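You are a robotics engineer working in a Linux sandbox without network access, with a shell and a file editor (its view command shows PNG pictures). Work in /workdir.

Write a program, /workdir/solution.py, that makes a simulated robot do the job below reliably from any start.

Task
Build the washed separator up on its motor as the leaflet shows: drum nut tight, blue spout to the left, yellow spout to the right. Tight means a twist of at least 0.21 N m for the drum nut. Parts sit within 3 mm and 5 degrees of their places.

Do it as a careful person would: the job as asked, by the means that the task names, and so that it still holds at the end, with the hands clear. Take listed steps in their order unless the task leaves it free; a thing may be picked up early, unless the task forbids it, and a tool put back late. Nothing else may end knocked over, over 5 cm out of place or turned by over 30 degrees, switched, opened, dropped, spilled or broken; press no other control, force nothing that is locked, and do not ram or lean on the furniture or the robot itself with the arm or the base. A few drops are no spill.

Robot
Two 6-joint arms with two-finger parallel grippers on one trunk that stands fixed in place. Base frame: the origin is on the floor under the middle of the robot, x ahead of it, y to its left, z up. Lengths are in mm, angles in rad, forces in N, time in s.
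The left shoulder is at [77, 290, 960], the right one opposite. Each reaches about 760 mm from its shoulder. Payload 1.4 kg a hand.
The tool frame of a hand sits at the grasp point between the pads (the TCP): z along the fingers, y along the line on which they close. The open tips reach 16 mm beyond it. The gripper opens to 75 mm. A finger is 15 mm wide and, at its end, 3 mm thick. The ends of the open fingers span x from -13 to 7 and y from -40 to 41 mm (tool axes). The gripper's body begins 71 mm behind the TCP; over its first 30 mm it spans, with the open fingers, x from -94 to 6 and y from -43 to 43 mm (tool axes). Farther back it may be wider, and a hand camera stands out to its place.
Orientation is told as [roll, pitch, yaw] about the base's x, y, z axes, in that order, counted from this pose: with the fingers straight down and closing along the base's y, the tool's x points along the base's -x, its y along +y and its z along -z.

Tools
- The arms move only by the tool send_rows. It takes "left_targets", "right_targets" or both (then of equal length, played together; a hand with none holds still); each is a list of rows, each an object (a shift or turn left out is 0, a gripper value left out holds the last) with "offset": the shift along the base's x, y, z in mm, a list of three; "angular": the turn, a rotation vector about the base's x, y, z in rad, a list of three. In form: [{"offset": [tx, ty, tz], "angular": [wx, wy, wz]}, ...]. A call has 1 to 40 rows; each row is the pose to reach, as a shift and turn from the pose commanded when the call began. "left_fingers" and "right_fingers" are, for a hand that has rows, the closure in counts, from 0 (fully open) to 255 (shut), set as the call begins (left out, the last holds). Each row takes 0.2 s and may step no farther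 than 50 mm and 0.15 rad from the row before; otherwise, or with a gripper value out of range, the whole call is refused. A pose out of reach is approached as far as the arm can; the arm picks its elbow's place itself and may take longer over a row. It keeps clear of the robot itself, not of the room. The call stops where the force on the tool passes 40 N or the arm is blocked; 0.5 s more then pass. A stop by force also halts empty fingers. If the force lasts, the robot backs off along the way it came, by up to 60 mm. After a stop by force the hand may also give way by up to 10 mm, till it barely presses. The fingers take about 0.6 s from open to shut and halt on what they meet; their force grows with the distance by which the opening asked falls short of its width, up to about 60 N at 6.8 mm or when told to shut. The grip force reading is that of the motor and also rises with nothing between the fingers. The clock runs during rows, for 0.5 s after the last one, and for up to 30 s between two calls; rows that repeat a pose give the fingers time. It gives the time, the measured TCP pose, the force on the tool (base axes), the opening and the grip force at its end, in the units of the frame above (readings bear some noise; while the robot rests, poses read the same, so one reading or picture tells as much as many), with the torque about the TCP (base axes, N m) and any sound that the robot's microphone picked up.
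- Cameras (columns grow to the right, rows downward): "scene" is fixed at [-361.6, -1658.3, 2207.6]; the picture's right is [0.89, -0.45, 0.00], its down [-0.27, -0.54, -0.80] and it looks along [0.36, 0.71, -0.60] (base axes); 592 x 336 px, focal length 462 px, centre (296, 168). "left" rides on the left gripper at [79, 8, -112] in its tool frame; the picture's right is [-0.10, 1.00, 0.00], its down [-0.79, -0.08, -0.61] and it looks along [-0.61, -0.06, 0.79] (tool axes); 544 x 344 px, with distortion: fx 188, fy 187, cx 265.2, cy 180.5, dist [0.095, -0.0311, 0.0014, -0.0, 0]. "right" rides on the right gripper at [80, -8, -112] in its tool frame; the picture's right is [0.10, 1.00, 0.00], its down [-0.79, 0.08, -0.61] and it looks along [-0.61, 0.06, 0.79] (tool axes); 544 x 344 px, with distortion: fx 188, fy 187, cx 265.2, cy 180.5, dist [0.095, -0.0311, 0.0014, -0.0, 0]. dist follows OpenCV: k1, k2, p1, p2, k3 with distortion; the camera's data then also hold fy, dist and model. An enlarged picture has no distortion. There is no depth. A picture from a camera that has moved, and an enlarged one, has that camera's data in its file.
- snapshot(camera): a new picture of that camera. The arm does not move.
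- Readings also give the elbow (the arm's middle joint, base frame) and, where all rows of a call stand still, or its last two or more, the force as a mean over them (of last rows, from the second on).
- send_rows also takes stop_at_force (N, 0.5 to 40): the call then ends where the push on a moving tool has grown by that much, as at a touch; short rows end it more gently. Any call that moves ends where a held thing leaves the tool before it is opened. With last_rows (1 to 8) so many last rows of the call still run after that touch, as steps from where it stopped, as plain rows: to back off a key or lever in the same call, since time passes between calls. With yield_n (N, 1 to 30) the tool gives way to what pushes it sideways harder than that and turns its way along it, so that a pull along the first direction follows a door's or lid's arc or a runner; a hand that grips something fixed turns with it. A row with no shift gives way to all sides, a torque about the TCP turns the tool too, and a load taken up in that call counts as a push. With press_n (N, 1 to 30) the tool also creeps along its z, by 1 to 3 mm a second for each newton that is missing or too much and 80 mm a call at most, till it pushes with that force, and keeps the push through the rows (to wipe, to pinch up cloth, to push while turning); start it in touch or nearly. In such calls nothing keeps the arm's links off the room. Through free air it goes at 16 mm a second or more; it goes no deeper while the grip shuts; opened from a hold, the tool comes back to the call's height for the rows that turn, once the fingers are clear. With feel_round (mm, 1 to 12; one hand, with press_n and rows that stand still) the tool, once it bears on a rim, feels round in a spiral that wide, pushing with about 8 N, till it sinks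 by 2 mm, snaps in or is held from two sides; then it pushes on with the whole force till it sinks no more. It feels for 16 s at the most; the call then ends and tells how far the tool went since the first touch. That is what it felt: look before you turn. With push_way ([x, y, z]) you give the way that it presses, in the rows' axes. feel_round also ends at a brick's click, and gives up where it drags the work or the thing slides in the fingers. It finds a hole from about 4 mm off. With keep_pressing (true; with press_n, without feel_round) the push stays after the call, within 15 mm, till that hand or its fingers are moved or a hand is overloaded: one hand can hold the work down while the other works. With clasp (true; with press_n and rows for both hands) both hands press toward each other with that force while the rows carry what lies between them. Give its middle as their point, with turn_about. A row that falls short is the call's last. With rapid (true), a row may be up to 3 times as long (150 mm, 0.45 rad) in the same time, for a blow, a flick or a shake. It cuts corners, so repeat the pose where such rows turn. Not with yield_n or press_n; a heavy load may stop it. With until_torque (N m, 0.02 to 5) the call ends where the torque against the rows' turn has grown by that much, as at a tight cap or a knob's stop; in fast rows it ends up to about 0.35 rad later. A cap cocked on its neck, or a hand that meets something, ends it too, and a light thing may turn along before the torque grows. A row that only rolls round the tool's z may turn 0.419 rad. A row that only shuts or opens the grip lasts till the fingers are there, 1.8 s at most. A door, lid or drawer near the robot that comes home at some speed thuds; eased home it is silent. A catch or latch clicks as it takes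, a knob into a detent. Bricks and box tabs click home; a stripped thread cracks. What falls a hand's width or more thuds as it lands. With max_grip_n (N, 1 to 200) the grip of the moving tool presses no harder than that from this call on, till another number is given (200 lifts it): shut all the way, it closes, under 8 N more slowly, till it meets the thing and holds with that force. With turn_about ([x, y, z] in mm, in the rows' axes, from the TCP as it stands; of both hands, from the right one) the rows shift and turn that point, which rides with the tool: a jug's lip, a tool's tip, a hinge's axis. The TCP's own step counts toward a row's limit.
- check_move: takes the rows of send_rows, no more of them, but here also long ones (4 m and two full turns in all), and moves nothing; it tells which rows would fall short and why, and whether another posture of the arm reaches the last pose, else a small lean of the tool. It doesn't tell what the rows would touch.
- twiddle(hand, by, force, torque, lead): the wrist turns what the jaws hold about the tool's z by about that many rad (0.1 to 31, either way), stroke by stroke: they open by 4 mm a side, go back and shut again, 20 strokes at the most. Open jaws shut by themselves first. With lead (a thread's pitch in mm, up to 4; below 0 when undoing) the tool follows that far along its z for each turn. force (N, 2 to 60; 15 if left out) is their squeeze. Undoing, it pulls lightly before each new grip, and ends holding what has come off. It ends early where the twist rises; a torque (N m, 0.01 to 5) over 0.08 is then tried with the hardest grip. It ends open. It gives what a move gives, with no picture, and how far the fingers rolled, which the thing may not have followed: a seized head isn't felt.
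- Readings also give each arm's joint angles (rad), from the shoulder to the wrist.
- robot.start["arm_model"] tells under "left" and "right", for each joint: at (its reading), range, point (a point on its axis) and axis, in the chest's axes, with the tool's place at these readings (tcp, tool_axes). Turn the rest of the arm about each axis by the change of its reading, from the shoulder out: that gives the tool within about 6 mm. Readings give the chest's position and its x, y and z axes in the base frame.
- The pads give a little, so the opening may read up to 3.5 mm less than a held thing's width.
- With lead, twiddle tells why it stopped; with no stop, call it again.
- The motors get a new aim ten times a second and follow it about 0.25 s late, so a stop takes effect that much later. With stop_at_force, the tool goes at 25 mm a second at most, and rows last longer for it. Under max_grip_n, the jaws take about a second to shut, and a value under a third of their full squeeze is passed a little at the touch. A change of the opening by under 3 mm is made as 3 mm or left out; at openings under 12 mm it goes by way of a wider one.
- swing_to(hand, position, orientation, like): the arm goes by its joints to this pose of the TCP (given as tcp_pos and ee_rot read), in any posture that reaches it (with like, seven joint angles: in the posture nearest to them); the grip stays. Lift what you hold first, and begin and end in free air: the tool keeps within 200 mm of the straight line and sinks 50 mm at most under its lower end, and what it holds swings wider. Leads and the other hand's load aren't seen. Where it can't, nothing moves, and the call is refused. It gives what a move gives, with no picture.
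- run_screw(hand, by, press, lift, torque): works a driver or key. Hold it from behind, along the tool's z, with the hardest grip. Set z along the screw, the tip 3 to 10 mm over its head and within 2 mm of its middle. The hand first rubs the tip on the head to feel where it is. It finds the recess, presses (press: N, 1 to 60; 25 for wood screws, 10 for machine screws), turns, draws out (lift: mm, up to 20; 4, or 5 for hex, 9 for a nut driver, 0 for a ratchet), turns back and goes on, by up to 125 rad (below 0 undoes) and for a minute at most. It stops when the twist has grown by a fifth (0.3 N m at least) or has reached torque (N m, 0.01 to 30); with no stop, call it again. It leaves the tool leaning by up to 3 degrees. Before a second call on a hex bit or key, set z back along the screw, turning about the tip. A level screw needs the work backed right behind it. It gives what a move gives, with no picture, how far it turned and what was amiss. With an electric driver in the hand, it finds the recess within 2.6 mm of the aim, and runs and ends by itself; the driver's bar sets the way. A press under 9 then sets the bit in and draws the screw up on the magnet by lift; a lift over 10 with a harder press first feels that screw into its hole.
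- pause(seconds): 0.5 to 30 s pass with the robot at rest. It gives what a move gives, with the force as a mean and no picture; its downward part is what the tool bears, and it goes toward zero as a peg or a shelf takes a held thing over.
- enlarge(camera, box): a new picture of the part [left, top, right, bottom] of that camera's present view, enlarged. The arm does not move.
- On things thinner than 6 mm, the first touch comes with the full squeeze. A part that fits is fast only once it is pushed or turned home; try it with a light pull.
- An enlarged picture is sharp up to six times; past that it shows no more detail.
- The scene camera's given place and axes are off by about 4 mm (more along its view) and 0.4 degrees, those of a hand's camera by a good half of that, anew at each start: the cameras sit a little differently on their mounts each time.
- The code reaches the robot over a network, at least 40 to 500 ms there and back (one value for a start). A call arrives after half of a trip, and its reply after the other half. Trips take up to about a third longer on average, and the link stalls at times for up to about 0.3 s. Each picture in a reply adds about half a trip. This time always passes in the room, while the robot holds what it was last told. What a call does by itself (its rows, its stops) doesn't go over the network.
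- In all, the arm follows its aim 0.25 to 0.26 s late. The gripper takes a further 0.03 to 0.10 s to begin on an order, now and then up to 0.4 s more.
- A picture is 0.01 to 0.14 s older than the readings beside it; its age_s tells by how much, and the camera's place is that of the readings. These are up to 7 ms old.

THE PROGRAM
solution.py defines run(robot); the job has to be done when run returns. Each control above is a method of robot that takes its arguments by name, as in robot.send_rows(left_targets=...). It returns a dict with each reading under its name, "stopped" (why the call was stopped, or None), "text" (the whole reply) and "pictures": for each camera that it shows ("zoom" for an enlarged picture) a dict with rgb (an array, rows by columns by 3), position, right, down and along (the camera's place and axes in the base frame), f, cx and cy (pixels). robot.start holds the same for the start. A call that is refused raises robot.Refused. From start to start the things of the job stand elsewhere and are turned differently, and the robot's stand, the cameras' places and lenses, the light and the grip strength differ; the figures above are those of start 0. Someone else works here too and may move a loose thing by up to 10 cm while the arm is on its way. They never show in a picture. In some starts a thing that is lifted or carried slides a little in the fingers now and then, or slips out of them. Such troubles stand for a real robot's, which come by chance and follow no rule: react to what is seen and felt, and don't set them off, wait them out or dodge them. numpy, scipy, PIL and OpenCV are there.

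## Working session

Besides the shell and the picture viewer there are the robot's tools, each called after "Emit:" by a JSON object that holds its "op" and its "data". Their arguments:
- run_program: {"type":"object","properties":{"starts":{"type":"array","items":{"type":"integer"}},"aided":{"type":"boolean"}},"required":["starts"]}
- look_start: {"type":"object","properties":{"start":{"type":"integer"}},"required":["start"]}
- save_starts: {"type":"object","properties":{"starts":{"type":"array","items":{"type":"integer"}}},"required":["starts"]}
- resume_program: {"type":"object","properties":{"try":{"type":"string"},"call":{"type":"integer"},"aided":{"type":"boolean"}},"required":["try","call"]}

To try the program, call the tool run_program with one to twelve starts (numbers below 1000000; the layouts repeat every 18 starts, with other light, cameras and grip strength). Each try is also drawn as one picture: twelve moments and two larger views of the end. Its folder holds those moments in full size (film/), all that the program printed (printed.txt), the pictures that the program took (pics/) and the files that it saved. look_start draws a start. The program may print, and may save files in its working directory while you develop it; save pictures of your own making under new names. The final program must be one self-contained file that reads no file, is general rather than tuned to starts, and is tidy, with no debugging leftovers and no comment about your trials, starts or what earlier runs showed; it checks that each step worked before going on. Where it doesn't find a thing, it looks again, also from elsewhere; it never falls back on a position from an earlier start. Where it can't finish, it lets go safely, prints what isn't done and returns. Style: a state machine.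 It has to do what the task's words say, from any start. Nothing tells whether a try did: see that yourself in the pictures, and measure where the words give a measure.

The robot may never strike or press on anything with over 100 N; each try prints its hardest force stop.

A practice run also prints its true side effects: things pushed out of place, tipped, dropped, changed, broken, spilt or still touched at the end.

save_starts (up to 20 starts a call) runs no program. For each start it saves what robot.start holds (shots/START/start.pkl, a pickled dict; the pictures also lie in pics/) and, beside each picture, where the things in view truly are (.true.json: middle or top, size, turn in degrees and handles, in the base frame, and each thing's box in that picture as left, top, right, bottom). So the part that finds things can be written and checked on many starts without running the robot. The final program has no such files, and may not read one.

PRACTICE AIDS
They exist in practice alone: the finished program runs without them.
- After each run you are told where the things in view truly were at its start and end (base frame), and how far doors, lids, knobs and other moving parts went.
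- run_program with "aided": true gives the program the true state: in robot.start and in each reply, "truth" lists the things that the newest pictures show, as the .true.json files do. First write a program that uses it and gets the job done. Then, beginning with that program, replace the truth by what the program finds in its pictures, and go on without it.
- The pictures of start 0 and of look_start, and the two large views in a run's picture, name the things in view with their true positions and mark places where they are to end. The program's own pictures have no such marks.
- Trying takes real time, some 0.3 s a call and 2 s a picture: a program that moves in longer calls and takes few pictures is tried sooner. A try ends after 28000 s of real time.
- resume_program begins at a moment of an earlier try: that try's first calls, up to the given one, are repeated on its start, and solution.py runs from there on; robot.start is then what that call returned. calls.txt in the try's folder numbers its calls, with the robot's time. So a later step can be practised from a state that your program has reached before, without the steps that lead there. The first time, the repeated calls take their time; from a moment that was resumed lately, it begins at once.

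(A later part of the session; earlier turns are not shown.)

```bash
cd /workdir; cat src/ba_parts.py src/c_cal.py src/d_arm.py
```

```text
# ---------------------------------------------------------------- the separator's parts

class Grip:
    """How a part is held: the pads' point `pad` (x, z in hand axes) meets it at this height, on its axis
    or, with an offset, on its wall, which may flare. The jaws come with a gap on each side."""

    def __init__(self, height, width, gap, force, pad=(0, -9), offset=0.0, flare=0.0):
        self.height, self.width, self.force, self.offset, self.flare = height, width, force, offset, flare
        self.opening = width + 2 * gap
        self.pad = np.array([pad[0], 0., pad[1]])

    def attitude(self, yaw, pitch, side):
        return about(2, yaw) @ about(0, -side * self.flare) @ attitude(0, pitch)

    def hand_place(self, foot, rot, side):
        """The TCP for a hand with this attitude on an upright part with its foot there."""
        return foot + self.height * UP + side * self.offset * unit(rot[..., 1] * FLAT) - apply(rot, self.pad)


class Tube:
    """A spout's tube, which lies along its ring's x axis and is to point this way from the motor's front."""

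    def __init__(self, heading, root_height, tip_height):
        self.heading = heading
        self.spheres = np.linspace([64, 0, root_height, 11.5], [128, 0, tip_height, 9.5], 7)
        self.line = np.linspace(self.spheres[1, :3], self.spheres[-1, :3], 20)

    def turn_in(self, view, ring, others, reach=np.pi):
        """Where the view shows it to point, as a turn from the ring's x axis, or None if it is not seen."""
        angles, radii = np.arange(-reach, reach, 0.25 * DEG), self.line[:, 0]
        points = ring.pos + self.line @ inverse(about(2, angles)) @ ring.rot.T
        pixels = view.project(points)
        shown = view.at(view.hidden, pixels) == 0
        for other in (ring, *others):
            shown &= ~other.hides(points.reshape(-1, 3), view.eye).reshape(shown.shape)
        hits = view.at(view.coloured(ring.shape.colour), pixels) & shown
        middle = np.convolve(np.tile(hits.sum(1), 3), np.ones(31), 'same')[len(angles):2 * len(angles)].argmax()
        near = abs(wrap(angles - angles[middle])) < 0.25
        offsets = wrap(angles[near] - angles[middle])[:, None]
        width = hits[near].sum(0) * 0.25 * DEG * radii
        whole = (width > 12) & (width < 45) & (shown[near] | (abs(offsets) > 15 / radii)).all(0)
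        if whole.sum() < 3:
            return None
        return angles[middle] + np.median((offsets * hits[near]).sum(0)[whole] / hits[near].sum(0)[whole])


class Kind:
    """A sort of part. Heights are those of its foot over the table: rest where it is laid out,
    clear where it passes over what takes it, mouth where it begins to engage, seat when home.
    It is let go `drop` over its seat, and lifted by `lift` to get it free. play: how far it can lie off
    the middle of the ring that bears it. weight (N): given where it makes the arm sag."""

    def __init__(self, name, shape, grip, rest, clear, mouth, seat, drop=0.0, lift=25.0, tube=None, play=0.0, weight=0.0):
        self.name, self.shape, self.grip, self.tube, self.play, self.weight = name, shape, grip, tube, play, weight
        self.rest, self.clear, self.mouth, self.seat, self.drop, self.lift = rest, clear, mouth, seat, drop, lift

    def depth(self):
        """How far the fingertips go down beside it."""
        return self.shape.top - self.grip.height + 9


def spout_shape(colour, top):
    return Shape([(40, 0), (51, 0), (51, 6), (58, 6), (58, top), (51.9, top), (51.9, 7.4), (41, 7.4), (41, 15), (40, 15)],
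                 colour, [(58, top, 0, 1), (51.87, top, 0, 1), (58, 6, 0, .6)], [(58, 6, 58, top, .5)],
                 [(55, top), (58, top / 2 + 3), (51.8, top - 8)])


MOTOR = Kind('motor', Shape(
    [(0, 0), (76, 0), (76, 8.7), (67, 8.7), (58, 86), (58, 106), (51.9, 106), (51.9, 86), (13.7, 86), (13.7, 87.5),
     (5, 87.5), (5, 98), (3.7, 100), (0, 100)], 'pale',
    [(58, 106, 0, 1), (51.89, 106, 0, 1), (13.68, 87.57, 0, 1), (76.1, 0.7, 0, .5), (51.9, 85.9, 0, .3)],
    [(58, 88, 58, 106, 1)], [(55, 106), (35, 86), (58, 95), (71, 8.7)]), None, rest=0, clear=0, mouth=0, seat=0)
BASE = Kind('drum base', Shape(
    [(0, 0), (35, 0), (35, 17.5), (29.65, 17.5), (29.65, 19), (26.5, 19), (14.5, 32), (14.5, 33.7), (9, 33.7), (9, 81),
     (7.4, 83), (5.9, 83), (5.9, 45), (0, 45)], 'pale',
    [(35, 17.5, 1, 1), (29.65, 17.5, 0, .3), (14.48, 33.7, 0, .7), (5.86, 83, -1, 1.5), (7.44, 83, 0, .7)],
    [(9, 34, 9, 80, 1)], [(32.3, 17.5), (21, 25), (11.8, 33.7)]),
    Grip(60, 18, 10, 60), rest=0, clear=116, mouth=100, seat=87.5)
RING = Kind('rubber ring', Shape(
    [(31, 2), (32.5, 0.4), (34, 2), (32.5, 3.6)], 'black',
    [(32.35, 2, -1, 1, 2), (32.35, 2, 1, 1, -2)], patches=[(32.5, 4)]),
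    Grip(2, 4, 5, 12, (-1.5, -12), 32.5), rest=20, clear=180, mouth=125, seat=105, drop=12)
DISC = Kind('cone disc', Shape(
    [(27.7, 0), (29, 0), (14.6, 16.35), (9.7, 16.35), (9.7, 15.4), (14.1, 15.4)], 'pale',
    [(29, 0, 0, 1), (14.6, 16.35, 0, .6), (9.7, 16.35, 0, 1)], [(29, 0, 14.6, 16.35, 1)], [(22, 8), (12, 16.35)]),
    Grip(0.3, 58, 6, 20, (-1.5, -12)), rest=20, clear=179, mouth=155, seat=107, drop=14, lift=32)
DIVIDER = Kind('dividing disc', Shape(
    [(27.7, 0), (29, 0), (14.6, 16.35), (13.5, 16.35), (13.5, 26.7), (9.65, 26.7), (9.65, 15.4), (14.1, 15.4)], 'red',
    [(29, 0, 0, 1), (13.47, 26.7, 0, 1), (9.62, 26.7, 0, 1), (13.47, 16.3, 0, .5)], [(29, 0, 14.6, 16.35, 1)],
    [(22, 8), (11.6, 26.7)]),
    Grip(25, 27, 8, 30, (-1, -11)), rest=20, clear=179, mouth=155, seat=125, drop=2, lift=32)
COVER = Kind('drum cover', Shape(
    [(31, 0), (34.5, 0), (34.5, 19.5), (17.5, 38.75), (17.5, 48), (9.7, 48), (9.7, 39), (14, 39), (31, 19)], 'pale',
    [(34.5, 19.5, 1, 1), (17.5, 48, 1, 1), (9.7, 48, -1, 1), (17.5, 38.75, 0, .6)],
    [(34.5, 19.5, 17.5, 38.75, .7), (34.5, 1, 34.5, 19.5, .7), (17.5, 39, 17.5, 48, .7)], [(26, 29.2), (13.6, 48)]),
    Grip(47, 35, 8, 60, (-1, -11)), rest=0, clear=179, mouth=131.5, seat=109)
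NUT = Kind('drum nut', Shape(
    [(9.2, 0), (16, 0), (16, 10), (15, 11), (9.2, 11)], 'brass',
    [(15.45, 11, 1, 1), (9.33, 11, -1, 1.5)], patches=[(12.2, 11)], rough=0.55),
    Grip(9, 32, 8, 60, (-1, -11)), rest=0, clear=178, mouth=170.5, seat=157, drop=9)
SKIM_SPOUT = Kind('blue spout', spout_shape('blue', 34), Grip(27, 6, 7, 60, offset=55),
                  rest=0, clear=180, mouth=105, seat=99, tube=Tube(np.pi / 2, 18.2, 12.4), play=1.2)
CREAM_SPOUT = Kind('yellow spout', spout_shape('yellow', 50), Grip(43, 6, 7, 60, offset=55),
                   rest=0, clear=180, mouth=133, seat=126.5, tube=Tube(-np.pi / 2, 24.7, 11.8), play=1.2)
CHAMBER = Kind('float chamber', Shape(
    [(0, 0), (51, 0), (51, 6), (58, 6), (58, 10.2), (29.5, 10.2), (29.5, 43), (26.8, 43), (26.8, 11), (0, 11)], 'pale',
    [(58, 10.2, 0, 1), (29.53, 43, 0, 1), (26.79, 43, 0, 1), (58, 6, 0, .5)], [(29.5, 11, 29.5, 43, .3)],
    [(50, 10.2), (38, 10.2), (28.2, 43)]),
    Grip(30, 59, 8, 60), rest=0, clear=188, mouth=176.5, seat=170, play=1.2)
FLOAT = Kind('float', Shape(
    [(0, 0), (23.5, 0), (23.5, 9), (22, 10.6), (6, 10.6), (6, 21), (5, 22), (0, 22)], 'orange',
    [(23.5, 8.8, 0, 1), (23.5, 1.1, 0, 1), (6.05, 10.6, 0, .5), (5.7, 21.2, 0, .3)], patches=[(19, 10.6), (12, 10.6)]),
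    Grip(20, 12, 6, 25, (-1, -11)), rest=0, clear=224, mouth=213, seat=181, drop=6, play=2.5)
BOWL = Kind('milk bowl', Shape(
    [(7.4, 0), (26, 0), (26, 7), (48, 9), (58, 15), (68, 28), (76, 40), (80.5, 50), (83.5, 77), (85.4, 78), (84.7, 80.4),
     (81.4, 78), (78, 50), (73.5, 40), (66, 29), (56, 17), (46, 12), (10.8, 12), (10.8, 22), (7.4, 22)], 'pale',
    [(84.7, 80.4, 0, .7), (85.5, 78, 1, .4), (81.4, 78, 0, 1), (7.4, 22, -1, 1.5), (10.8, 22, 0, .7)],
    patches=[(83, 79.5), (20, 12.5), (36, 12.5)]),
    Grip(68, 3, 10, 60, offset=79, flare=8 * DEG), rest=0, clear=226, mouth=213, seat=205, play=1.2, weight=1.9)
PLUG = Kind('milk plug', Shape(
    [(0, 0), (4.5, 0), (4.5, 76), (11, 76), (11, 89), (10, 90), (0, 90)], 'green',
    [(10.85, 89.5, 0, 1), (10.8, 76.2, 0, 1)], [(4.5, 30, 4.5, 76, 1), (11, 76, 11, 89, 1)],
    [(6, 90), (11, 83), (4.5, 50)]),
    Grip(85, 22, 8, 30), rest=5, clear=240, mouth=227, seat=210, drop=2, lift=34)
HARDEST = 200
DRUM_GRIP = Grip(11, 69, 3, HARDEST, (-1, -10))
TURNING_GRIP = Grip(10.5, 32, 8, HARDEST, (-1, -11))
THREAD_LEAD = 1.5
DISC_PITCH = 3.0
LEAFLET = [BASE, RING] + 6 * [DISC] + [DIVIDER, COVER, NUT, SKIM_SPOUT, CREAM_SPOUT, CHAMBER, FLOAT, BOWL, PLUG]

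# What the parts are laid out on, measured from their feet.
PEG = Shape([(0, -20), (58, -20), (58, -11), (13, -11), (9, 19.5), (0, 19.5)])
BOARD = Shape([(0, -20), (58, -20), (58, -11), (0, -11)])
STAND = Shape([(0, -5), (26, -5), (26, 19), (0, 19)])
BOARD_TOP = 9.0
SUPPORTS = {DISC: PEG, DIVIDER: PEG, RING: BOARD, PLUG: STAND}
RAILS = np.array([(x, y, -3, 3.5) for x in np.linspace(-36, 36, 13) for y in (-14, 14)])
LUG_EDGES = np.array([(x, side * y, 4, 0, 1, 0) for side in (1, -1) for x in (-10, 10) for y in np.linspace(80, 96, 9)])


def lug_scores(view, motor, angles):
    """How well the motor's two lugs show for each turn of the motor."""
    facing = inverse(about(2, angles))
    shown = ~motor.hides(motor.pos + LUG_EDGES[:, :3], view.eye)
    edges = LUG_EDGES[shown]
    return shown.mean() * view.edge_share(motor.pos + edges[:, :3] @ facing, edges[:, 3:] @ facing, np.ones(len(edges)), 1)


# ---------------------------------------------------------------- learning the arms' errors

class Posture:
    """An arm's read joint angles, with the state of the play in its gears (-1 to 1)."""

    def __init__(self, q, slack=0):
        self.q, self.slack, self.torques = q, slack, gravity_torques(q)


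class Calibration:
    """Finds each arm's errors from all that its camera has seen of upright things."""
    TABLE_GUESS = (730.0, 20.0)
    WORK_POSE = np.array([340., 0., -160.])

    def __init__(self, feet, mounts):
        self.feet, self.mounts = feet, mounts
        self.scaled = {hand: np.zeros(len(SPREAD)) for hand in HANDS}
        self.table = self.TABLE_GUESS[0]
        self.landmarks = []
        self.sightings = {hand: [] for hand in HANDS}
        self.tips = {hand: [] for hand in HANDS}
        self.home = Posture(joints_for(self.WORK_POSE, LEVEL))

    def errors(self, hand):
        return USUAL + SPREAD * self.scaled[hand]

    def mount(self, hand, errors=None):
        """The camera's place and axes in hand axes."""
        errors = self.errors(hand) if errors is None else errors
        eye, axes = self.mounts[hand]
        return eye + errors[..., CAMERA_SHIFT], axes @ turn(errors[..., CAMERA_TURN])

    def hand_pose(self, hand, posture, errors=None):
        errors = self.errors(hand) if errors is None else errors
        pos, rot = true_pose(errors, posture.q, posture.torques, posture.slack)
        return pos + self.feet[hand], rot

    def camera_pose(self, hand, posture, errors=None):
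        pos, rot = self.hand_pose(hand, posture, errors)
        eye, axes = self.mount(hand, errors)
        return pos + apply(rot, eye), rot @ axes

    def joints(self, hand, pos, rot, slack=0):
        """The joint readings at which the hand truly has this pose."""
        errors = self.errors(hand)
        back = turn(-errors[FOOT_TILT])
        q = joints_for(apply(back, pos - self.feet[hand] - errors[FOOT_SHIFT]), back @ rot)
        return q - joint_errors(errors, gravity_torques(q - errors[ZERO]), slack)

    def new_landmark(self, pos):
        self.landmarks.append(np.array(pos[:2]))
        return len(self.landmarks) - 1

    def add(self, hand, view, fit, landmark, height):
        """Takes in a fit of an upright thing that stands so high over the table."""
        ray = fit.pos - view.eye
        noise = fit.covariance + np.diag([.5, .5, .5, .2 * DEG, .2 * DEG]) ** 2
        noise[:3, :3] += np.outer(ray, ray) * 0.004 ** 2
        self.sightings[hand].append((
            view.posture.q, view.posture.slack, view.axes, fit.measured.pos - view.eye,
            fit.measured.rot[:, 2], np.linalg.inv(np.linalg.cholesky(noise)), landmark, height))

    def place(self, landmark, height):
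        return np.r_[self.landmarks[landmark], self.table + height]

    def misfits(self, hand, scaled, sightings, places):
        """Weighted misfits of the sightings for each row of scaled errors, and their slopes by place."""
        q, slack, axes_then, offset, axis, whiten = sightings
        eye, axes = self.camera_pose(hand, Posture(q, slack), (USUAL + SPREAD * scaled)[:, None])
        back = axes_then @ inverse(axes)
        miss = np.concatenate([apply(back, places - eye) - offset, np.cross(axis, back[..., 2])[..., :2]], -1)
        return apply(whiten, miss), whiten[..., :3] @ back[0]

    def side_misfits(self, hand, scaled):
        """Misfits of the fingertips' images, and of a TCP that is read nearly right at work."""
        errors = USUAL + SPREAD * scaled
        rows = [(self.hand_pose(hand, self.home, errors)[0] - self.feet[hand] - self.WORK_POSE) / 2.5]
        eye, axes = self.mount(hand, errors)
        for point, ray in self.tips[hand]:
            seen = apply(inverse(axes), point - eye)
            rows.append((seen[:, :2] - ray * seen[:, 2:]) / 0.3)
        return np.hstack(rows)

    def solve(self, rounds=2):
        n = len(SPREAD)
        size = 2 * n + 1 + 2 * len(self.landmarks)
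        for _ in range(rounds):
            normal = np.diag(np.r_[np.ones(2 * n), self.TABLE_GUESS[1] ** -2, np.full(size - 2 * n - 1, 1e-5)])
            pull = np.zeros(size)
            pull[2 * n] = (self.TABLE_GUESS[0] - self.table) / self.TABLE_GUESS[1] ** 2
            for k, hand in enumerate(HANDS):
                own = slice(k * n, (k + 1) * n)
                trial = self.scaled[hand] + 1e-3 * np.eye(n + 1, n, -1)
                side = self.side_misfits(hand, trial)
                slope = (side[1:] - side[0]) / 1e-3
                normal[own, own] += slope @ slope.T
                pull[own] -= slope @ side[0] + self.scaled[hand]
                if not self.sightings[hand]:
                    continue
                data = [np.array(column) for column in zip(*self.sightings[hand])]
                marks, heights = data[-2:]
                places = np.c_[np.array(self.landmarks)[marks], self.table + heights]
                miss, by_place = self.misfits(hand, trial, data[:-2], places)
                slope = np.zeros((len(marks), 5, size))
                slope[..., own] = np.moveaxis(miss[1:] - miss[0], 0, -1) / 1e-3
                slope[..., 2 * n] = by_place[..., 2]
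                for axis in (0, 1):
                    slope[np.arange(len(marks)), :, 2 * n + 1 + 2 * marks + axis] = by_place[..., axis]
                trust = np.repeat(1 / np.sqrt(1 + norm(miss[0]) ** 2 / 12), 5)
                slope = slope.reshape(-1, size)
                normal += slope.T @ (slope * trust[:, None])
                pull -= slope.T @ (trust * miss[0].ravel())
            step = np.linalg.solve(normal, pull)
            for k, hand in enumerate(HANDS):
                self.scaled[hand] = self.scaled[hand] + step[k * n:(k + 1) * n]
            self.table += step[2 * n]
            self.landmarks = [p + d for p, d in zip(self.landmarks, step[2 * n + 1:].reshape(-1, 2))]


# ---------------------------------------------------------------- moving an arm

class Arm:
    """One arm with its gripper and camera; all poses are true ones, as far as they are known."""
    FRICTION_LAG = np.array([2.6, 5.0, 5.0, 4.0, 4.5, 4.0]) * 1e-3
    STIFFNESS = np.array([80., 80., 80., 10., 10., 10.])
    WIDEST = 75.0

    def __init__(self, robot, name, calibration):
        self.robot, self.name, self.calibration = robot, name, calibration
        self.foot = calibration.feet[name]
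        self.lens = robot.start['pictures'][name]
        self.posture = Posture(self.read_joints(*read_pose(robot.start, name)), np.zeros(6))
        self.note(robot.start)
        self.relax()
        self.other = None

    def read_joints(self, pos, rot):
        return joints_for(pos - self.foot, rot)

    def set_posture(self, q):
        self.posture = Posture(q, np.clip(self.posture.slack + (q - self.posture.q) / 0.003, -1, 1))

    def note(self, reply):
        self.set_posture(self.read_joints(*read_pose(reply, self.name)))
        self.opening = reply[self.name + '_opening']
        self.force = np.array(reply[self.name + '_contact_force'])
        self.moment = np.array(reply[self.name + '_moment'])

    def pose(self):
        return self.calibration.hand_pose(self.name, self.posture)

    def joints(self, pos, rot):
        return self.calibration.joints(self.name, pos, rot)

    def send(self, path, opening=None, **options):
        """Plays joint readings as rows. Returns why the call was stopped, or None."""
        start, start_rot, _, _ = chain(self.commanded)
        pos, rot, _, _ = chain(np.array(path))
        options[self.name + '_targets'] = [{'offset': (p - start).tolist(), 'angular': w.tolist()}
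                                           for p, w in zip(pos, turn_vector(rot @ start_rot.T))]
        if opening is not None:
            options[self.name + '_fingers'] = int(round(255 * (1 - np.clip(opening / self.WIDEST, 0, 1))))
        reply = self.robot.send_rows(**options)
        self.commanded = np.array(path[-1])
        for arm in (self, self.other):
            arm.note(reply)
            if reply['stopped'] or arm is self and 'out of reach' in reply['text']:
                arm.relax()
        return reply['stopped']

    def relax(self):
        """After a stop the robot takes the measured pose for the commanded one."""
        self.commanded, self.lead, self.trim, self.push = self.posture.q, np.zeros(6), np.zeros(6), np.zeros(6)

    def aim(self):
        """The joint readings at which the arm is meant to be."""
        return self.commanded - self.lead - self.trim - self.push

    def rows_along(self, joints, speed, pace):
        """Spaces rows along a dense joint path, easing in and out."""
        joints = np.vstack([self.aim(), joints])
        pos, rot, _, _ = chain(joints)
        cost = np.maximum.reduce([norm(np.diff(pos, axis=0)) / min(0.2 * speed, 42),
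                                  norm(turn_vector(rot[1:] @ inverse(rot[:-1]))) / (0.115 * pace),
                                  abs(np.diff(joints, axis=0)).max(1) / 0.15])
        done = np.r_[0, np.cumsum(cost + 1e-9)]
        count = int(np.ceil(done[-1] + 0.9))
        ease = np.minimum(1, 0.55 * np.minimum(np.arange(count) + 1, count - np.arange(count)))
        marks = np.cumsum(ease) / ease.sum() * done[-1]
        return np.stack([np.interp(marks, done, column) for column in joints.T], 1)

    def follow(self, joints, speed=210, pace=1.0, **options):
        """Moves through a dense path of joint readings, leading each joint by its friction."""
        rows = self.rows_along(joints, speed, pace)
        steps = np.diff(np.vstack([self.aim(), rows]), axis=0)
        for first in range(0, len(rows), 39):
            path = []
            for row, step in zip(rows[first:first + 39], steps[first:]):
                self.lead = np.clip(self.lead + 5 * step, -self.FRICTION_LAG, self.FRICTION_LAG)
                path.append(row + self.lead + self.trim + self.push)
            stopped = self.send(path + path[-1:], **options)
            if stopped:
                return stopped
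        return None

    def trace(self, pos, rot, speed, **options):
        """Moves through a dense list of poses."""
        joints = self.joints(pos, rot)
        if joint_room(joints[-1]) < -0.02:
            raise Trouble('a pose is out of reach')
        return self.follow(joints, speed, **options)

    def move(self, pos, rot, speed=120, **options):
        """Moves in a straight line."""
        start, start_rot = self.calibration.hand_pose(self.name, Posture(self.aim()))
        twist = turn_vector(rot @ start_rot.T)
        t = np.linspace(0, 1, int(max(norm(pos - start) / 5, norm(twist) / 0.03)) + 2)[1:, None]
        return self.trace(start + t * (pos - start), turn(t * twist) @ start_rot, speed, **options)

    def settle(self, pos, tolerance):
        """Nudges the hand against its friction till the readings put it at the place (per axis)."""
        for gain in (0.9, 0.7, 0.7, 0.7):
            now, rot = self.pose()
            miss = pos - now
            if norm(miss / tolerance) < 1:
                return
            nudge = self.joints(now + miss * min(gain, 8 / norm(miss)), rot) - self.joints(now, rot)
            self.trim = self.trim + nudge
            self.send([self.commanded + nudge] * 2)

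    def circle(self, pos, rot, radius):
        """Feels once round a place, and back to it."""
        a = np.linspace(0, 3 * np.pi, 60)
        r = radius * np.minimum(1, np.minimum(a, a[::-1]) / (np.pi / 2))
        self.trace(pos + np.c_[r * np.cos(a), r * np.sin(a), 0 * a], rot, 3.5 * radius)

    def bear(self, weight, point):
        """From the next move on, leads each soft joint as far as it needs to carry this weight (N) there."""
        _, _, points, axes = chain(self.posture.q)
        torques = [axis @ np.cross(point - self.foot - joint, weight * UP) for joint, axis in zip(points, axes)]
        self.push = np.array(torques) / 1000 / self.STIFFNESS

    def press(self, force):
        """Bears straight down with this force (N)."""
        before = self.push
        self.bear(-force, self.pose()[0])
        if abs(self.push - before).max() > 0.002:
            self.send(self.commanded + np.outer([0.25, 0.5, 0.75, 1, 1], self.push - before))

    def grip(self, opening, force=None):
        options = {} if force is None else {'max_grip_n': force}
        return self.send([self.commanded], opening, **options)

    def look(self, points=None):
        """A picture: the whole view, or an enlargement round the given points."""
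        if points is not None:
            pixels = View(self.lens, *self.calibration.camera_pose(self.name, self.posture)).project(points)
        for _ in range(3):
            if points is None:
                picture = self.robot.snapshot(camera=self.name)['pictures'][self.name]
            else:
                picture = enlarge(self.robot, self.name, pixels, self.lens['rgb'].shape)
            eye, axes = camera_place(picture)
            mount_eye, mount_axes = self.calibration.mounts[self.name]
            rot = axes @ mount_axes.T
            before = self.pose()[0]
            self.set_posture(self.read_joints(eye - rot @ mount_eye, rot))
            if norm(self.pose()[0] - before) < 1.5:
                break
        view = View(picture, *self.calibration.camera_pose(self.name, self.posture))
        view.posture, view.hand = self.posture, self.name
        pos, rot = self.pose()
        solids = [np.array(PALM)] + mirrored(FINGER_TIP, self.opening) + mirrored(FINGER_ROOT, self.opening)
        view.hide([pos + solid @ rot.T for solid in solids], int(view.focal[0] / 110) + 1)
        return view

    def refresh(self, view):
        """Puts a view's camera where the calibration now has it."""
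        view.eye, view.axes = self.calibration.camera_pose(self.name, view.posture)
        return view


def sight_fingers(arm):
    """Finds the open fingertips against something pale, to learn how the camera sits on the hand."""
    pos, rot = arm.pose()
    tips = np.array([point for point, in mirrored([FINGER_POINT], arm.opening)])
    view = arm.look(pos + (tips[:, None] + grid([9, 9, 9], 9)).reshape(-1, 3) @ rot.T)
    pos, rot = arm.pose()
    grey = np.log(view.image.mean(2) + 20)
    shifts = grid([3.5, 3.5, 0], 0.1)[:, :2] / view.pixel_size(pos)
    found = []
    for tip, solid in zip(tips, mirrored(FINGER_TIP, arm.opening)):
        corners = cv2.convexHull(view.project(pos + solid @ rot.T).astype(np.float32))[:, 0]
        point = view.project(pos + rot @ tip)
        sides = np.roll(corners, -1, 0) - corners
        line = np.vstack([corner + np.arange(0, 1, 1.5 / norm(side))[:, None] * side
                          for corner, side in zip(corners, sides)])
        line = line[norm(line - point) < 11 / view.pixel_size(pos)]
        outward = unit(line - point - 8 / view.pixel_size(pos) * unit(corners.mean(0) - point))
        step = (view.at(grey, line + 2 * outward + shifts[:, None])
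                - view.at(grey, line - 2 * outward + shifts[:, None])).mean(1)
        if step.max() > 0.15:
            found.append((tip, (point + shifts[step.argmax()] - view.centre) / view.focal))
    _, axes = arm.calibration.mount(arm.name)
    for tip, ray in found:
        seen = axes.T @ rot.T @ view.axes @ np.r_[ray, 1]
        arm.calibration.tips[arm.name].append((tip, seen[:2] / seen[2]))
    return len(found)


def read_pose(reply, hand):
    return np.array(reply[hand + '_tcp_pos'], float), Rotation.from_euler('xyz', reply[hand + '_ee_rot']).as_matrix()


def enlarge(robot, camera, pixels, shape):
    """An enlarged picture round these pixels of the camera's whole view."""
    size = np.array(shape[1::-1], float)
    low, high = np.clip(pixels.min(0), 0, size), np.clip(pixels.max(0), 0, size)
    half = size / 2 * np.clip(((high - low) / size).max(), 1 / 5.5, 0.95)
    middle = np.clip((low + high) / 2, half, size - half)
    box = np.rint(np.r_[middle - half, middle + half]).astype(int).tolist()
    return robot.enlarge(camera=camera, box=box)['pictures']['zoom']


def make_arms(robot):
    feet, mounts = {}, {}
    for hand in HANDS:
        points = robot.start['arm_model'][hand]['point']
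        feet[hand] = np.array(robot.start['chest position']) + [points[0][0], points[0][1], points[1][2]]
        pos, rot = read_pose(robot.start, hand)
        eye, axes = camera_place(robot.start['pictures'][hand])
        mounts[hand] = rot.T @ (eye - pos), rot.T @ axes
    calibration = Calibration(feet, mounts)
    left, right = (Arm(robot, hand, calibration) for hand in HANDS)
    left.other, right.other = right, left
    return calibration, {'left': left, 'right': right}


def frame_points(body, margin):
    """Points round a body, to aim a picture by."""
    a = np.linspace(0, 2 * np.pi, 12, endpoint=False)
    rims = body.shape.rims
    ring = np.c_[np.cos(a), np.sin(a), 0 * a]
    return body.pos + np.vstack([ring * (r + margin) + (z + side * margin / 2) * UP
                                 for r, z in rims[:, :2] for side in (1, -1)]) @ body.rot.T
```

```bash
cd /workdir; cat src/e_plan.py
```

```text
# ---------------------------------------------------------------- the things on the table, and ways among them

# Spheres that cover the robot: x, y, z in hand axes and radius. A finger's count from its pad.
FINGER_SPHERES = np.array([(-4.5, 1.5, -14, 2), (4, 1.5, -14, 2), (-4.5, 2, -6, 2.5), (9, 2, -6, 2.5),
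                           (-3.5, 3, 5, 3.5), (17, 2.5, 5, 3.5), (-2, 5, 18, 5), (24, 4, 18, 5), (2, 9, 35, 9),
                           (34, 7, 35, 8), (6, 13, 54, 13), (44, 10, 54, 12), (20, 12, 72, 14), (76, 10, 70, 12)])
BODY_SPHERES = np.array([(x, y, 86, 20) for x in (12, 45, 78) for y in (-26, 0, 26)]
                        + [(x, y, 78, 8) for x in (2, 30, 58, 86) for y in (-36, 36)]
                        + [(44, 0, z, 33) for z in (115, 145, 175)]
                        + [(x, 0, 127, 13) for x in (0, -25, -50)] + [(-87, 0, 122, 27), (82, 0, 102, 18)])
LINK_RADII = np.array([37, 42, 50, 42, 42, 42, 44, 50])
TIP_SPHERES = 6


def carried(spheres, pos, rot):
    """Spheres (x, y, z, radius) of a frame at these poses."""
    points = pos[..., None, :] + spheres[:, :3] @ inverse(rot)
    return np.concatenate([points, np.broadcast_to(spheres[:, 3:], points.shape[:-1] + (1,))], -1)


def arm_spheres(arm, q, opening, load=()):
    """Spheres round the arm at these joint readings: the fingers' tips first, the load last."""
    fingers = np.stack([(FINGER_SPHERES + [0, opening / 2, 0, 0]) * [1, side, 1, 1] for side in (1, -1)], 1)
    pos, rot = arm.calibration.hand_pose(arm.name, Posture(q))
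    _, _, (_, shoulder, elbow, cuff, wrist, _), axes = chain(q)
    links = np.stack([wrist + 60 * axes[4], (wrist + cuff) / 2, (shoulder + elbow) / 2]
                     + [cuff + t * (elbow - cuff) for t in np.linspace(0, 1, 5)], -2) + arm.foot
    return np.concatenate([carried(np.vstack([fingers.reshape(-1, 4), BODY_SPHERES]), pos, rot),
                           np.concatenate([links, 0 * links[..., :1] + LINK_RADII[:, None]], -1),
                           carried(np.reshape(load, (-1, 4)), pos, rot)], -2)


class Part:
    """One of the things to be built in. Its body is None while its place is not known."""

    def __init__(self, kind, seat):
        self.kind, self.seat = kind, seat
        self.body = self.landmark = self.hold = None
        self.height = kind.rest
        self.last_seen = None
        self.placed = False
        self.off_axis = np.zeros(3)
        self.troubles = 0

    def forget(self, pos):
        self.body, self.landmark, self.last_seen = None, None, pos

    def spheres(self, tube=True):
        """Spheres along its outline, in its own frame."""
        shape = self.kind.shape
        corners = cv2.approxPolyDP(shape.profile.astype(np.float32), 2, True)[:, 0]
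        rings = [np.c_[r * np.cos(a), r * np.sin(a), z + 0 * a, 1 + 0 * a] for r, z in corners
                 for a in [np.linspace(0, 2 * np.pi, int(r / 3) + 4, endpoint=False)]]
        return np.vstack(rings + ([self.kind.tube.spheres] if tube and self.kind.tube else []))


class Scene:
    """All that is known to stand on the table."""
    PEDESTAL = Shape([(0, -70), (90, -70), (90, 60), (0, 60)])
    AMPLE = 35.0
    # Waypoints round either end of a route: so far up, and so far back or to any side.
    LIFTS = ((35, 0), (70, 0), (70, 60), (110, 0), (110, 70), (160, 0), (160, 80), (160, 160), (220, 0), (220, 100),
             (220, 200), (290, 100), (290, 220))
    DODGES = ((5, 60), (110, 75))
    MOST_LEGS = 400

    def __init__(self, calibration, arms):
        self.calibration, self.arms = calibration, arms
        self.motor = Part(MOTOR, 0)
        self.parts = [Part(kind, kind.seat + DISC_PITCH * (kind is DISC) * LEAFLET[:k].count(DISC))
                      for k, kind in enumerate(LEAFLET)]
        self.supports = []
        self.rails = np.zeros((0, 4))
        self.unknown_height = 125.0

    def bodies(self, but=None):
        return [part.body for part in [self.motor] + self.parts if part.body is not None and part is not but]

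    def gaps(self, spheres, other=None, but=None, own=None):
        """How far each sphere is from the things on the table and from the other arm, if that is given."""
        points, reach = spheres[..., :3], spheres[..., 3:] + self.AMPLE
        gap = np.minimum(points[..., 2] - self.calibration.table - self.unknown_height, reach[..., 0])
        low, high = (points - reach).reshape(-1, 3).min(0), (points + reach).reshape(-1, 3).max(0)
        pedestals = [Body(self.PEDESTAL, arm.foot) for arm in self.arms.values()]
        for body in self.bodies(but) + self.supports + pedestals:
            middle = body.point((body.shape.top + body.shape.bottom) / 2)
            extent = np.array([body.shape.radius] * 2 + [(body.shape.top - body.shape.bottom) / 2])
            if (middle + extent > low).all() and (middle - extent < high).all():
                near = (abs(points - middle) < extent + reach).all(-1)
                if body is own:
                    near[..., :2 * TIP_SPHERES] = False
                if body in pedestals:
                    near &= spheres[..., 3] < 50
                gap[near] = np.minimum(gap[near], body.shape.distance(body.local(points[near])))
        groups = [self.rails]
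        if other is not None:
            groups.append(arm_spheres(other, other.posture.q, other.opening)[2 * TIP_SPHERES:] + [0, 0, 0, 6])
        groups += [carried(part.kind.tube.spheres, part.body.pos, part.body.rot) for part in self.parts
                   if part.kind.tube and part.body is not None and part is not but]
        for group in groups:
            if len(group):
                around = group[:, 3].max() + reach
                near = ((points > group[:, :3].min(0) - around) & (points < group[:, :3].max(0) + around)).all(-1)
                apart = cdist(points[near], group[:, :3]) - group[:, 3]
                gap[near] = np.minimum(gap[near], apart.min(1))
        return gap - spheres[..., 3]

    def pose_costs(self, arm, pos, rot, opening, but=None, own=None):
        """What speaks against each pose: little room for the joints or round the hand."""
        q = arm.joints(pos, rot)
        room = joint_room(q)
        costs = np.full(room.shape, np.inf)
        k = room > 0.03
        if k.any():
            spheres = arm_spheres(arm, q[k], opening)
            tips = np.arange(spheres.shape[1]) < 2 * TIP_SPHERES
            gap = self.gaps(spheres, None, but, own)
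            ease = np.where(tips, gap / 3, (gap - 2) / np.clip(1.3 * spheres[..., 3], 6, 22)).min(1)
            costs[k] = np.where(ease > 0, 2 * np.maximum(0, 1 - ease) ** 2 + 2 * np.maximum(0, 1 - room[k] / 0.3) ** 2,
                                np.inf)
        return costs

    def room_for(self, part, spheres, pos, rot):
        """The gap to all else of these spheres of a part, were it put on the table like that."""
        kept, self.unknown_height = self.unknown_height, -100.0
        gaps = self.gaps(carried(spheres, pos, rot), None, part).min(-1)
        self.unknown_height = kept
        return gaps

    def free_spots(self, part):
        """Places on the table where the part can be put down, the roomiest and nearest to the motor first."""
        spots = self.area[self.area[:, 0] < self.motor.body.pos[0] - 20]
        spots = np.c_[spots, np.full(len(spots), self.calibration.table)]
        free = self.room_for(part, part.spheres(tube=False), spots, LEVEL)
        merit = np.where(free > 14, np.minimum(free, 35) - 0.05 * norm(spots - self.motor.body.pos), -np.inf)
        return spots[peaks(spots, merit, 55, 12)]

    def waypoints(self, arm, q):
        """Joint readings for the hand over and round the place that it has at q."""
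        pos, rot = self.calibration.hand_pose(arm.name, Posture(q))
        inward = unit((arm.foot - pos) * FLAT)
        shifts = [rise * UP + back * inward for rise, back in self.LIFTS]
        shifts += [rise * UP + aside * way for rise, aside in self.DODGES
                   for way in about(2, np.arange(8) * np.pi / 4) @ inward]
        tilts = turn(np.outer([0, 0.15, 0.3, 0.45], np.cross(UP, inward))) @ rot
        options = arm.joints(pos + np.array(shifts)[:, None], tilts)
        return [row[room > 0.05][0] for row, room in zip(options, joint_room(options)) if room.max() > 0.05]

    def clearances(self, arm, path, opening, part=None):
        """The least gap at each of the joint readings, with the part that is held."""
        load = () if part is None else carried(part.spheres(), *part.hold)
        return self.gaps(arm_spheres(arm, path, opening, load), arm.other).min(-1)

    def route(self, arm, goal, opening, part=None):
        """A dense joint path to the goal that keeps clear of things, with the part that is held."""
        nodes = np.array([arm.aim(), goal] + self.waypoints(arm, arm.aim()) + self.waypoints(arm, goal))
        at_nodes = self.clearances(arm, nodes, opening, part)
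        places = np.stack([chain(nodes)[0], chain(nodes)[2][4]], 1)
        lengths = np.maximum(norm(places[:, None] - places).max(-1), 150 * abs(nodes[:, None] - nodes).max(-1))

        def stretch(i, j):
            return np.linspace(nodes[i], nodes[j], int(max(lengths[i, j] / 9, 3)))

        def wanted(path):
            from_ends = norm(chain(path)[0][:, None] - places[:2, 0])
            return np.minimum(margin, (at_nodes[:2] - 2.5 + 0.012 * margin * from_ends).min(1))

        for margin in (22, 14, 8):
            costs, checked = np.where(at_nodes < wanted(nodes), np.inf, lengths + 25), set()
            while len(checked) < self.MOST_LEGS:
                total, before = dijkstra(costs, indices=0, return_predecessors=True)
                if not np.isfinite(total[1]):
                    break
                way = [1]
                while way[0] != 0:
                    way.insert(0, before[way[0]])
                legs = list(zip(way, way[1:]))
                for leg in [leg for leg in legs if leg not in checked]:
                    path = stretch(*leg)
                    checked.add(leg)
                    if (self.clearances(arm, path, opening, part) < wanted(path)).any():
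                        costs[leg] = np.inf
                        break
                else:
                    return np.vstack([stretch(*leg) for leg in legs])
        raise Trouble('there is no clear way')


class Plan:
    """How a part goes from where it is to a goal: by which arm, held how, turned which way."""
    PITCHES = np.arange(0, 1.1, 0.07)
    YAWS = np.linspace(-np.pi, np.pi, 48, endpoint=False)
    STAND_OFF = (45.0, 6.0)
    HOVER = 12.0

    def __init__(self, scene, part, goal):
        self.scene, self.part = scene, part
        self.sides = np.array([1, -1] if part.kind.grip.offset else [0])
        on_axis = norm((part.body.pos - goal.pos) * FLAT) < 30
        self.lift = goal.pos[2] - part.seat + part.kind.clear + self.HOVER - part.body.pos[2] if on_axis else part.kind.lift
        take = self.costs(part.body, [self.lift], self.STAND_OFF[0])
        rise = part.kind.clear + self.HOVER - part.seat - part.kind.drop
        put = self.costs(goal, [0.35 * rise, rise], 15, part.kind.drop)
        best = self.join(take, put)
        self.goal, self.final = goal, True
        if best[0] > 5:
            detour = min(self.detours(take, put), key=lambda way: way[0], default=(np.inf,))
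            if detour[0] + 3 < best[0]:
                _, best, self.goal = detour
                self.final = False
        if not np.isfinite(best[0]):
            raise Trouble('no grip on the %s is in reach' % part.kind.name)
        self.cost, hand, side, pitch, take_yaw, put_yaw = best
        self.arm, self.side = scene.arms[HANDS[hand]], self.sides[side]
        self.take_rot, self.put_rot = (part.kind.grip.attitude(self.yaw(body) + self.YAWS[k], self.PITCHES[pitch], self.side)
                                       for body, k in ((part.body, take_yaw), (self.goal, put_yaw)))

    def retreat(self):
        """How far the open hand rises from the part till it is over everything there."""
        kind = self.part.kind
        return max(kind.depth() + 15, self.final * (kind.clear + 10 - self.part.seat - kind.drop - kind.grip.height))

    def yaw(self, body):
        return bearing(body.rot[:, 0]) if self.part.kind.tube else 0.0

    def costs(self, body, lifts, above, drop=0.0, bare=False):
        """The costs of having the hand on the part there, by hand, side, pitch and yaw from the part's."""
        scene, part, grip = self.scene, self.part, self.part.kind.grip
        yaws = self.yaw(body) + self.YAWS
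        rot = grip.attitude(yaws, self.PITCHES[:, None], self.sides[:, None, None])
        pos = grip.hand_place(body.pos, rot, self.sides[:, None, None, None]) + drop * UP
        kept, part.body = part.body, None if bare else body
        table = []
        for arm in scene.arms.values():
            aside = wrap(yaws - bearing(body.pos - arm.foot))
            costs = np.broadcast_to(np.where(abs(aside) < 1.7, 0.4 * aside ** 2 + 1.2 * self.PITCHES[:, None], np.inf),
                                    pos.shape[:-1]).copy()
            worst = np.zeros(costs.shape)
            stations = [(pos + lift * UP, grip.width, part) for lift in lifts]
            stations += [(pos + lift * UP, grip.opening, None) for lift in (0, part.kind.depth() + above)]
            for place, opening, but in stations:
                k = np.isfinite(costs + worst)
                if k.any():
                    worst[k] = np.maximum(worst[k], scene.pose_costs(arm, place[k], rot[k], opening, but, part.body))
            table.append(costs + worst)
        part.body = kept
        return np.array(table)

    def join(self, take, put):
        """The cheapest pairing: cost, hand, side, pitch, and the yaws for taking and putting."""
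        if self.part.kind.tube:
            total = take + put
            k = np.unravel_index(total.argmin(), total.shape)
            return total[k], *k, k[-1]
        total = take.min(-1) + put.min(-1)
        k = np.unravel_index(total.argmin(), total.shape)
        return total[k], *k, take[k].argmin(), put[k].argmin()

    def detours(self, take, put):
        """Ways by a free spot of the table, where the part changes hands or is gripped anew."""
        scene, part = self.scene, self.part
        for spot in scene.free_spots(part):
            there = self.costs(Body(part.kind.shape, spot), [40], self.STAND_OFF[0], bare=True)
            for n in range(0, len(self.YAWS), 2) if part.kind.tube else [0]:
                rot = about(2, n * 2 * np.pi / len(self.YAWS))
                if not part.kind.tube or scene.room_for(part, part.kind.tube.spheres, spot, rot) > 14:
                    turned = np.roll(there, -n, -1)
                    first = self.join(take, turned)
                    yield first[0] + 1.3 * self.join(turned, put)[0], first, Body(part.kind.shape, spot, rot)


class Strokes:
    """The drum spins freely: where one hand holds its cover, and the arc in which the other turns the nut."""
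    STEP = 0.07
    APART = 10.0
    WAY_IN = np.array([(0, 0, 0), (0, 0, 22), (-25, 0, 50)])

    def __init__(self, scene, cover, nut):
        self.scene, self.cover, self.nut = scene, cover, nut
        self.seat = cover.body.point(COVER.shape.top)
        arms = list(scene.arms.values())
        best = max((way for pair in (arms, arms[::-1]) for way in self.ways(*pair)), key=lambda way: way[0], default=None)
        if best is None:
            raise Trouble('there is no room to hold the drum and turn the nut')
        self.merit, self.holder, self.turner, self.hold_yaw, self.hold_pitch, self.pitch, self.start, self.end = best

    def holder_pose(self, stage, yaw=None, pitch=None):
        yaw, pitch = (self.hold_yaw, self.hold_pitch) if yaw is None else (yaw, pitch)
        rot = attitude(yaw, pitch)
        return DRUM_GRIP.hand_place(self.cover.body.pos, rot, 0) + about(2, yaw) @ self.WAY_IN[stage], rot

    def turner_pose(self, yaw, lift=0.0):
        rot = attitude(yaw, self.pitch)
        return TURNING_GRIP.hand_place(self.seat + lift * UP, rot, 0), rot

    def ways(self, holder, turner):
        scene, foot = self.scene, self.seat
        hold_yaws, hold_pitches = (a.ravel() for a in np.meshgrid(
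            bearing(foot - holder.foot) + np.arange(-1.2, 1.21, 0.12), np.arange(0.7, 1.5, 0.08)))
        poses = [self.holder_pose(stage, hold_yaws, hold_pitches) for stage in range(len(self.WAY_IN))]
        hold_costs = np.max([scene.pose_costs(holder, *pose, Arm.WIDEST, self.cover) for pose in poses], 0)
        yaws = bearing(foot - turner.foot) + np.arange(1.6, -1.61, -self.STEP)
        pitches = np.arange(0.14, 0.8, 0.07)
        rot = attitude(yaws[None], pitches[:, None])
        pos = TURNING_GRIP.hand_place(foot, rot, 0)
        free = np.all([scene.pose_costs(turner, pos + rise * UP, rot, NUT.grip.opening, self.nut) < 1.7
                       for rise in (3, 32)], 0)
        if not free.any():
            return
        own = arm_spheres(turner, turner.joints(pos[free], rot[free]), NUT.grip.opening)
        for k in np.flatnonzero(hold_costs < 1.7):
            other = arm_spheres(holder, holder.joints(poses[0][0][k], poses[0][1][k]), DRUM_GRIP.width)
            apart = (cdist(own[..., :3].reshape(-1, 3), other[:, :3]) - other[:, 3]).min(1).reshape(len(own), -1)
            clear = free.copy()
            clear[free] = (apart - own[..., 3]).min(1) > self.APART
            for pitch, row in zip(pitches, clear):
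                for first, last in np.flatnonzero(np.diff(np.r_[0, row, 0])).reshape(-1, 2):
                    arc = min(yaws[first] - yaws[last - 1], 2.0)
                    if arc > 0.4:
                        yield (np.log(arc) - 0.35 * hold_costs[k] - 0.5 * pitch, holder, turner, hold_yaws[k],
                               hold_pitches[k], pitch, yaws[first], yaws[first] - arc)
```

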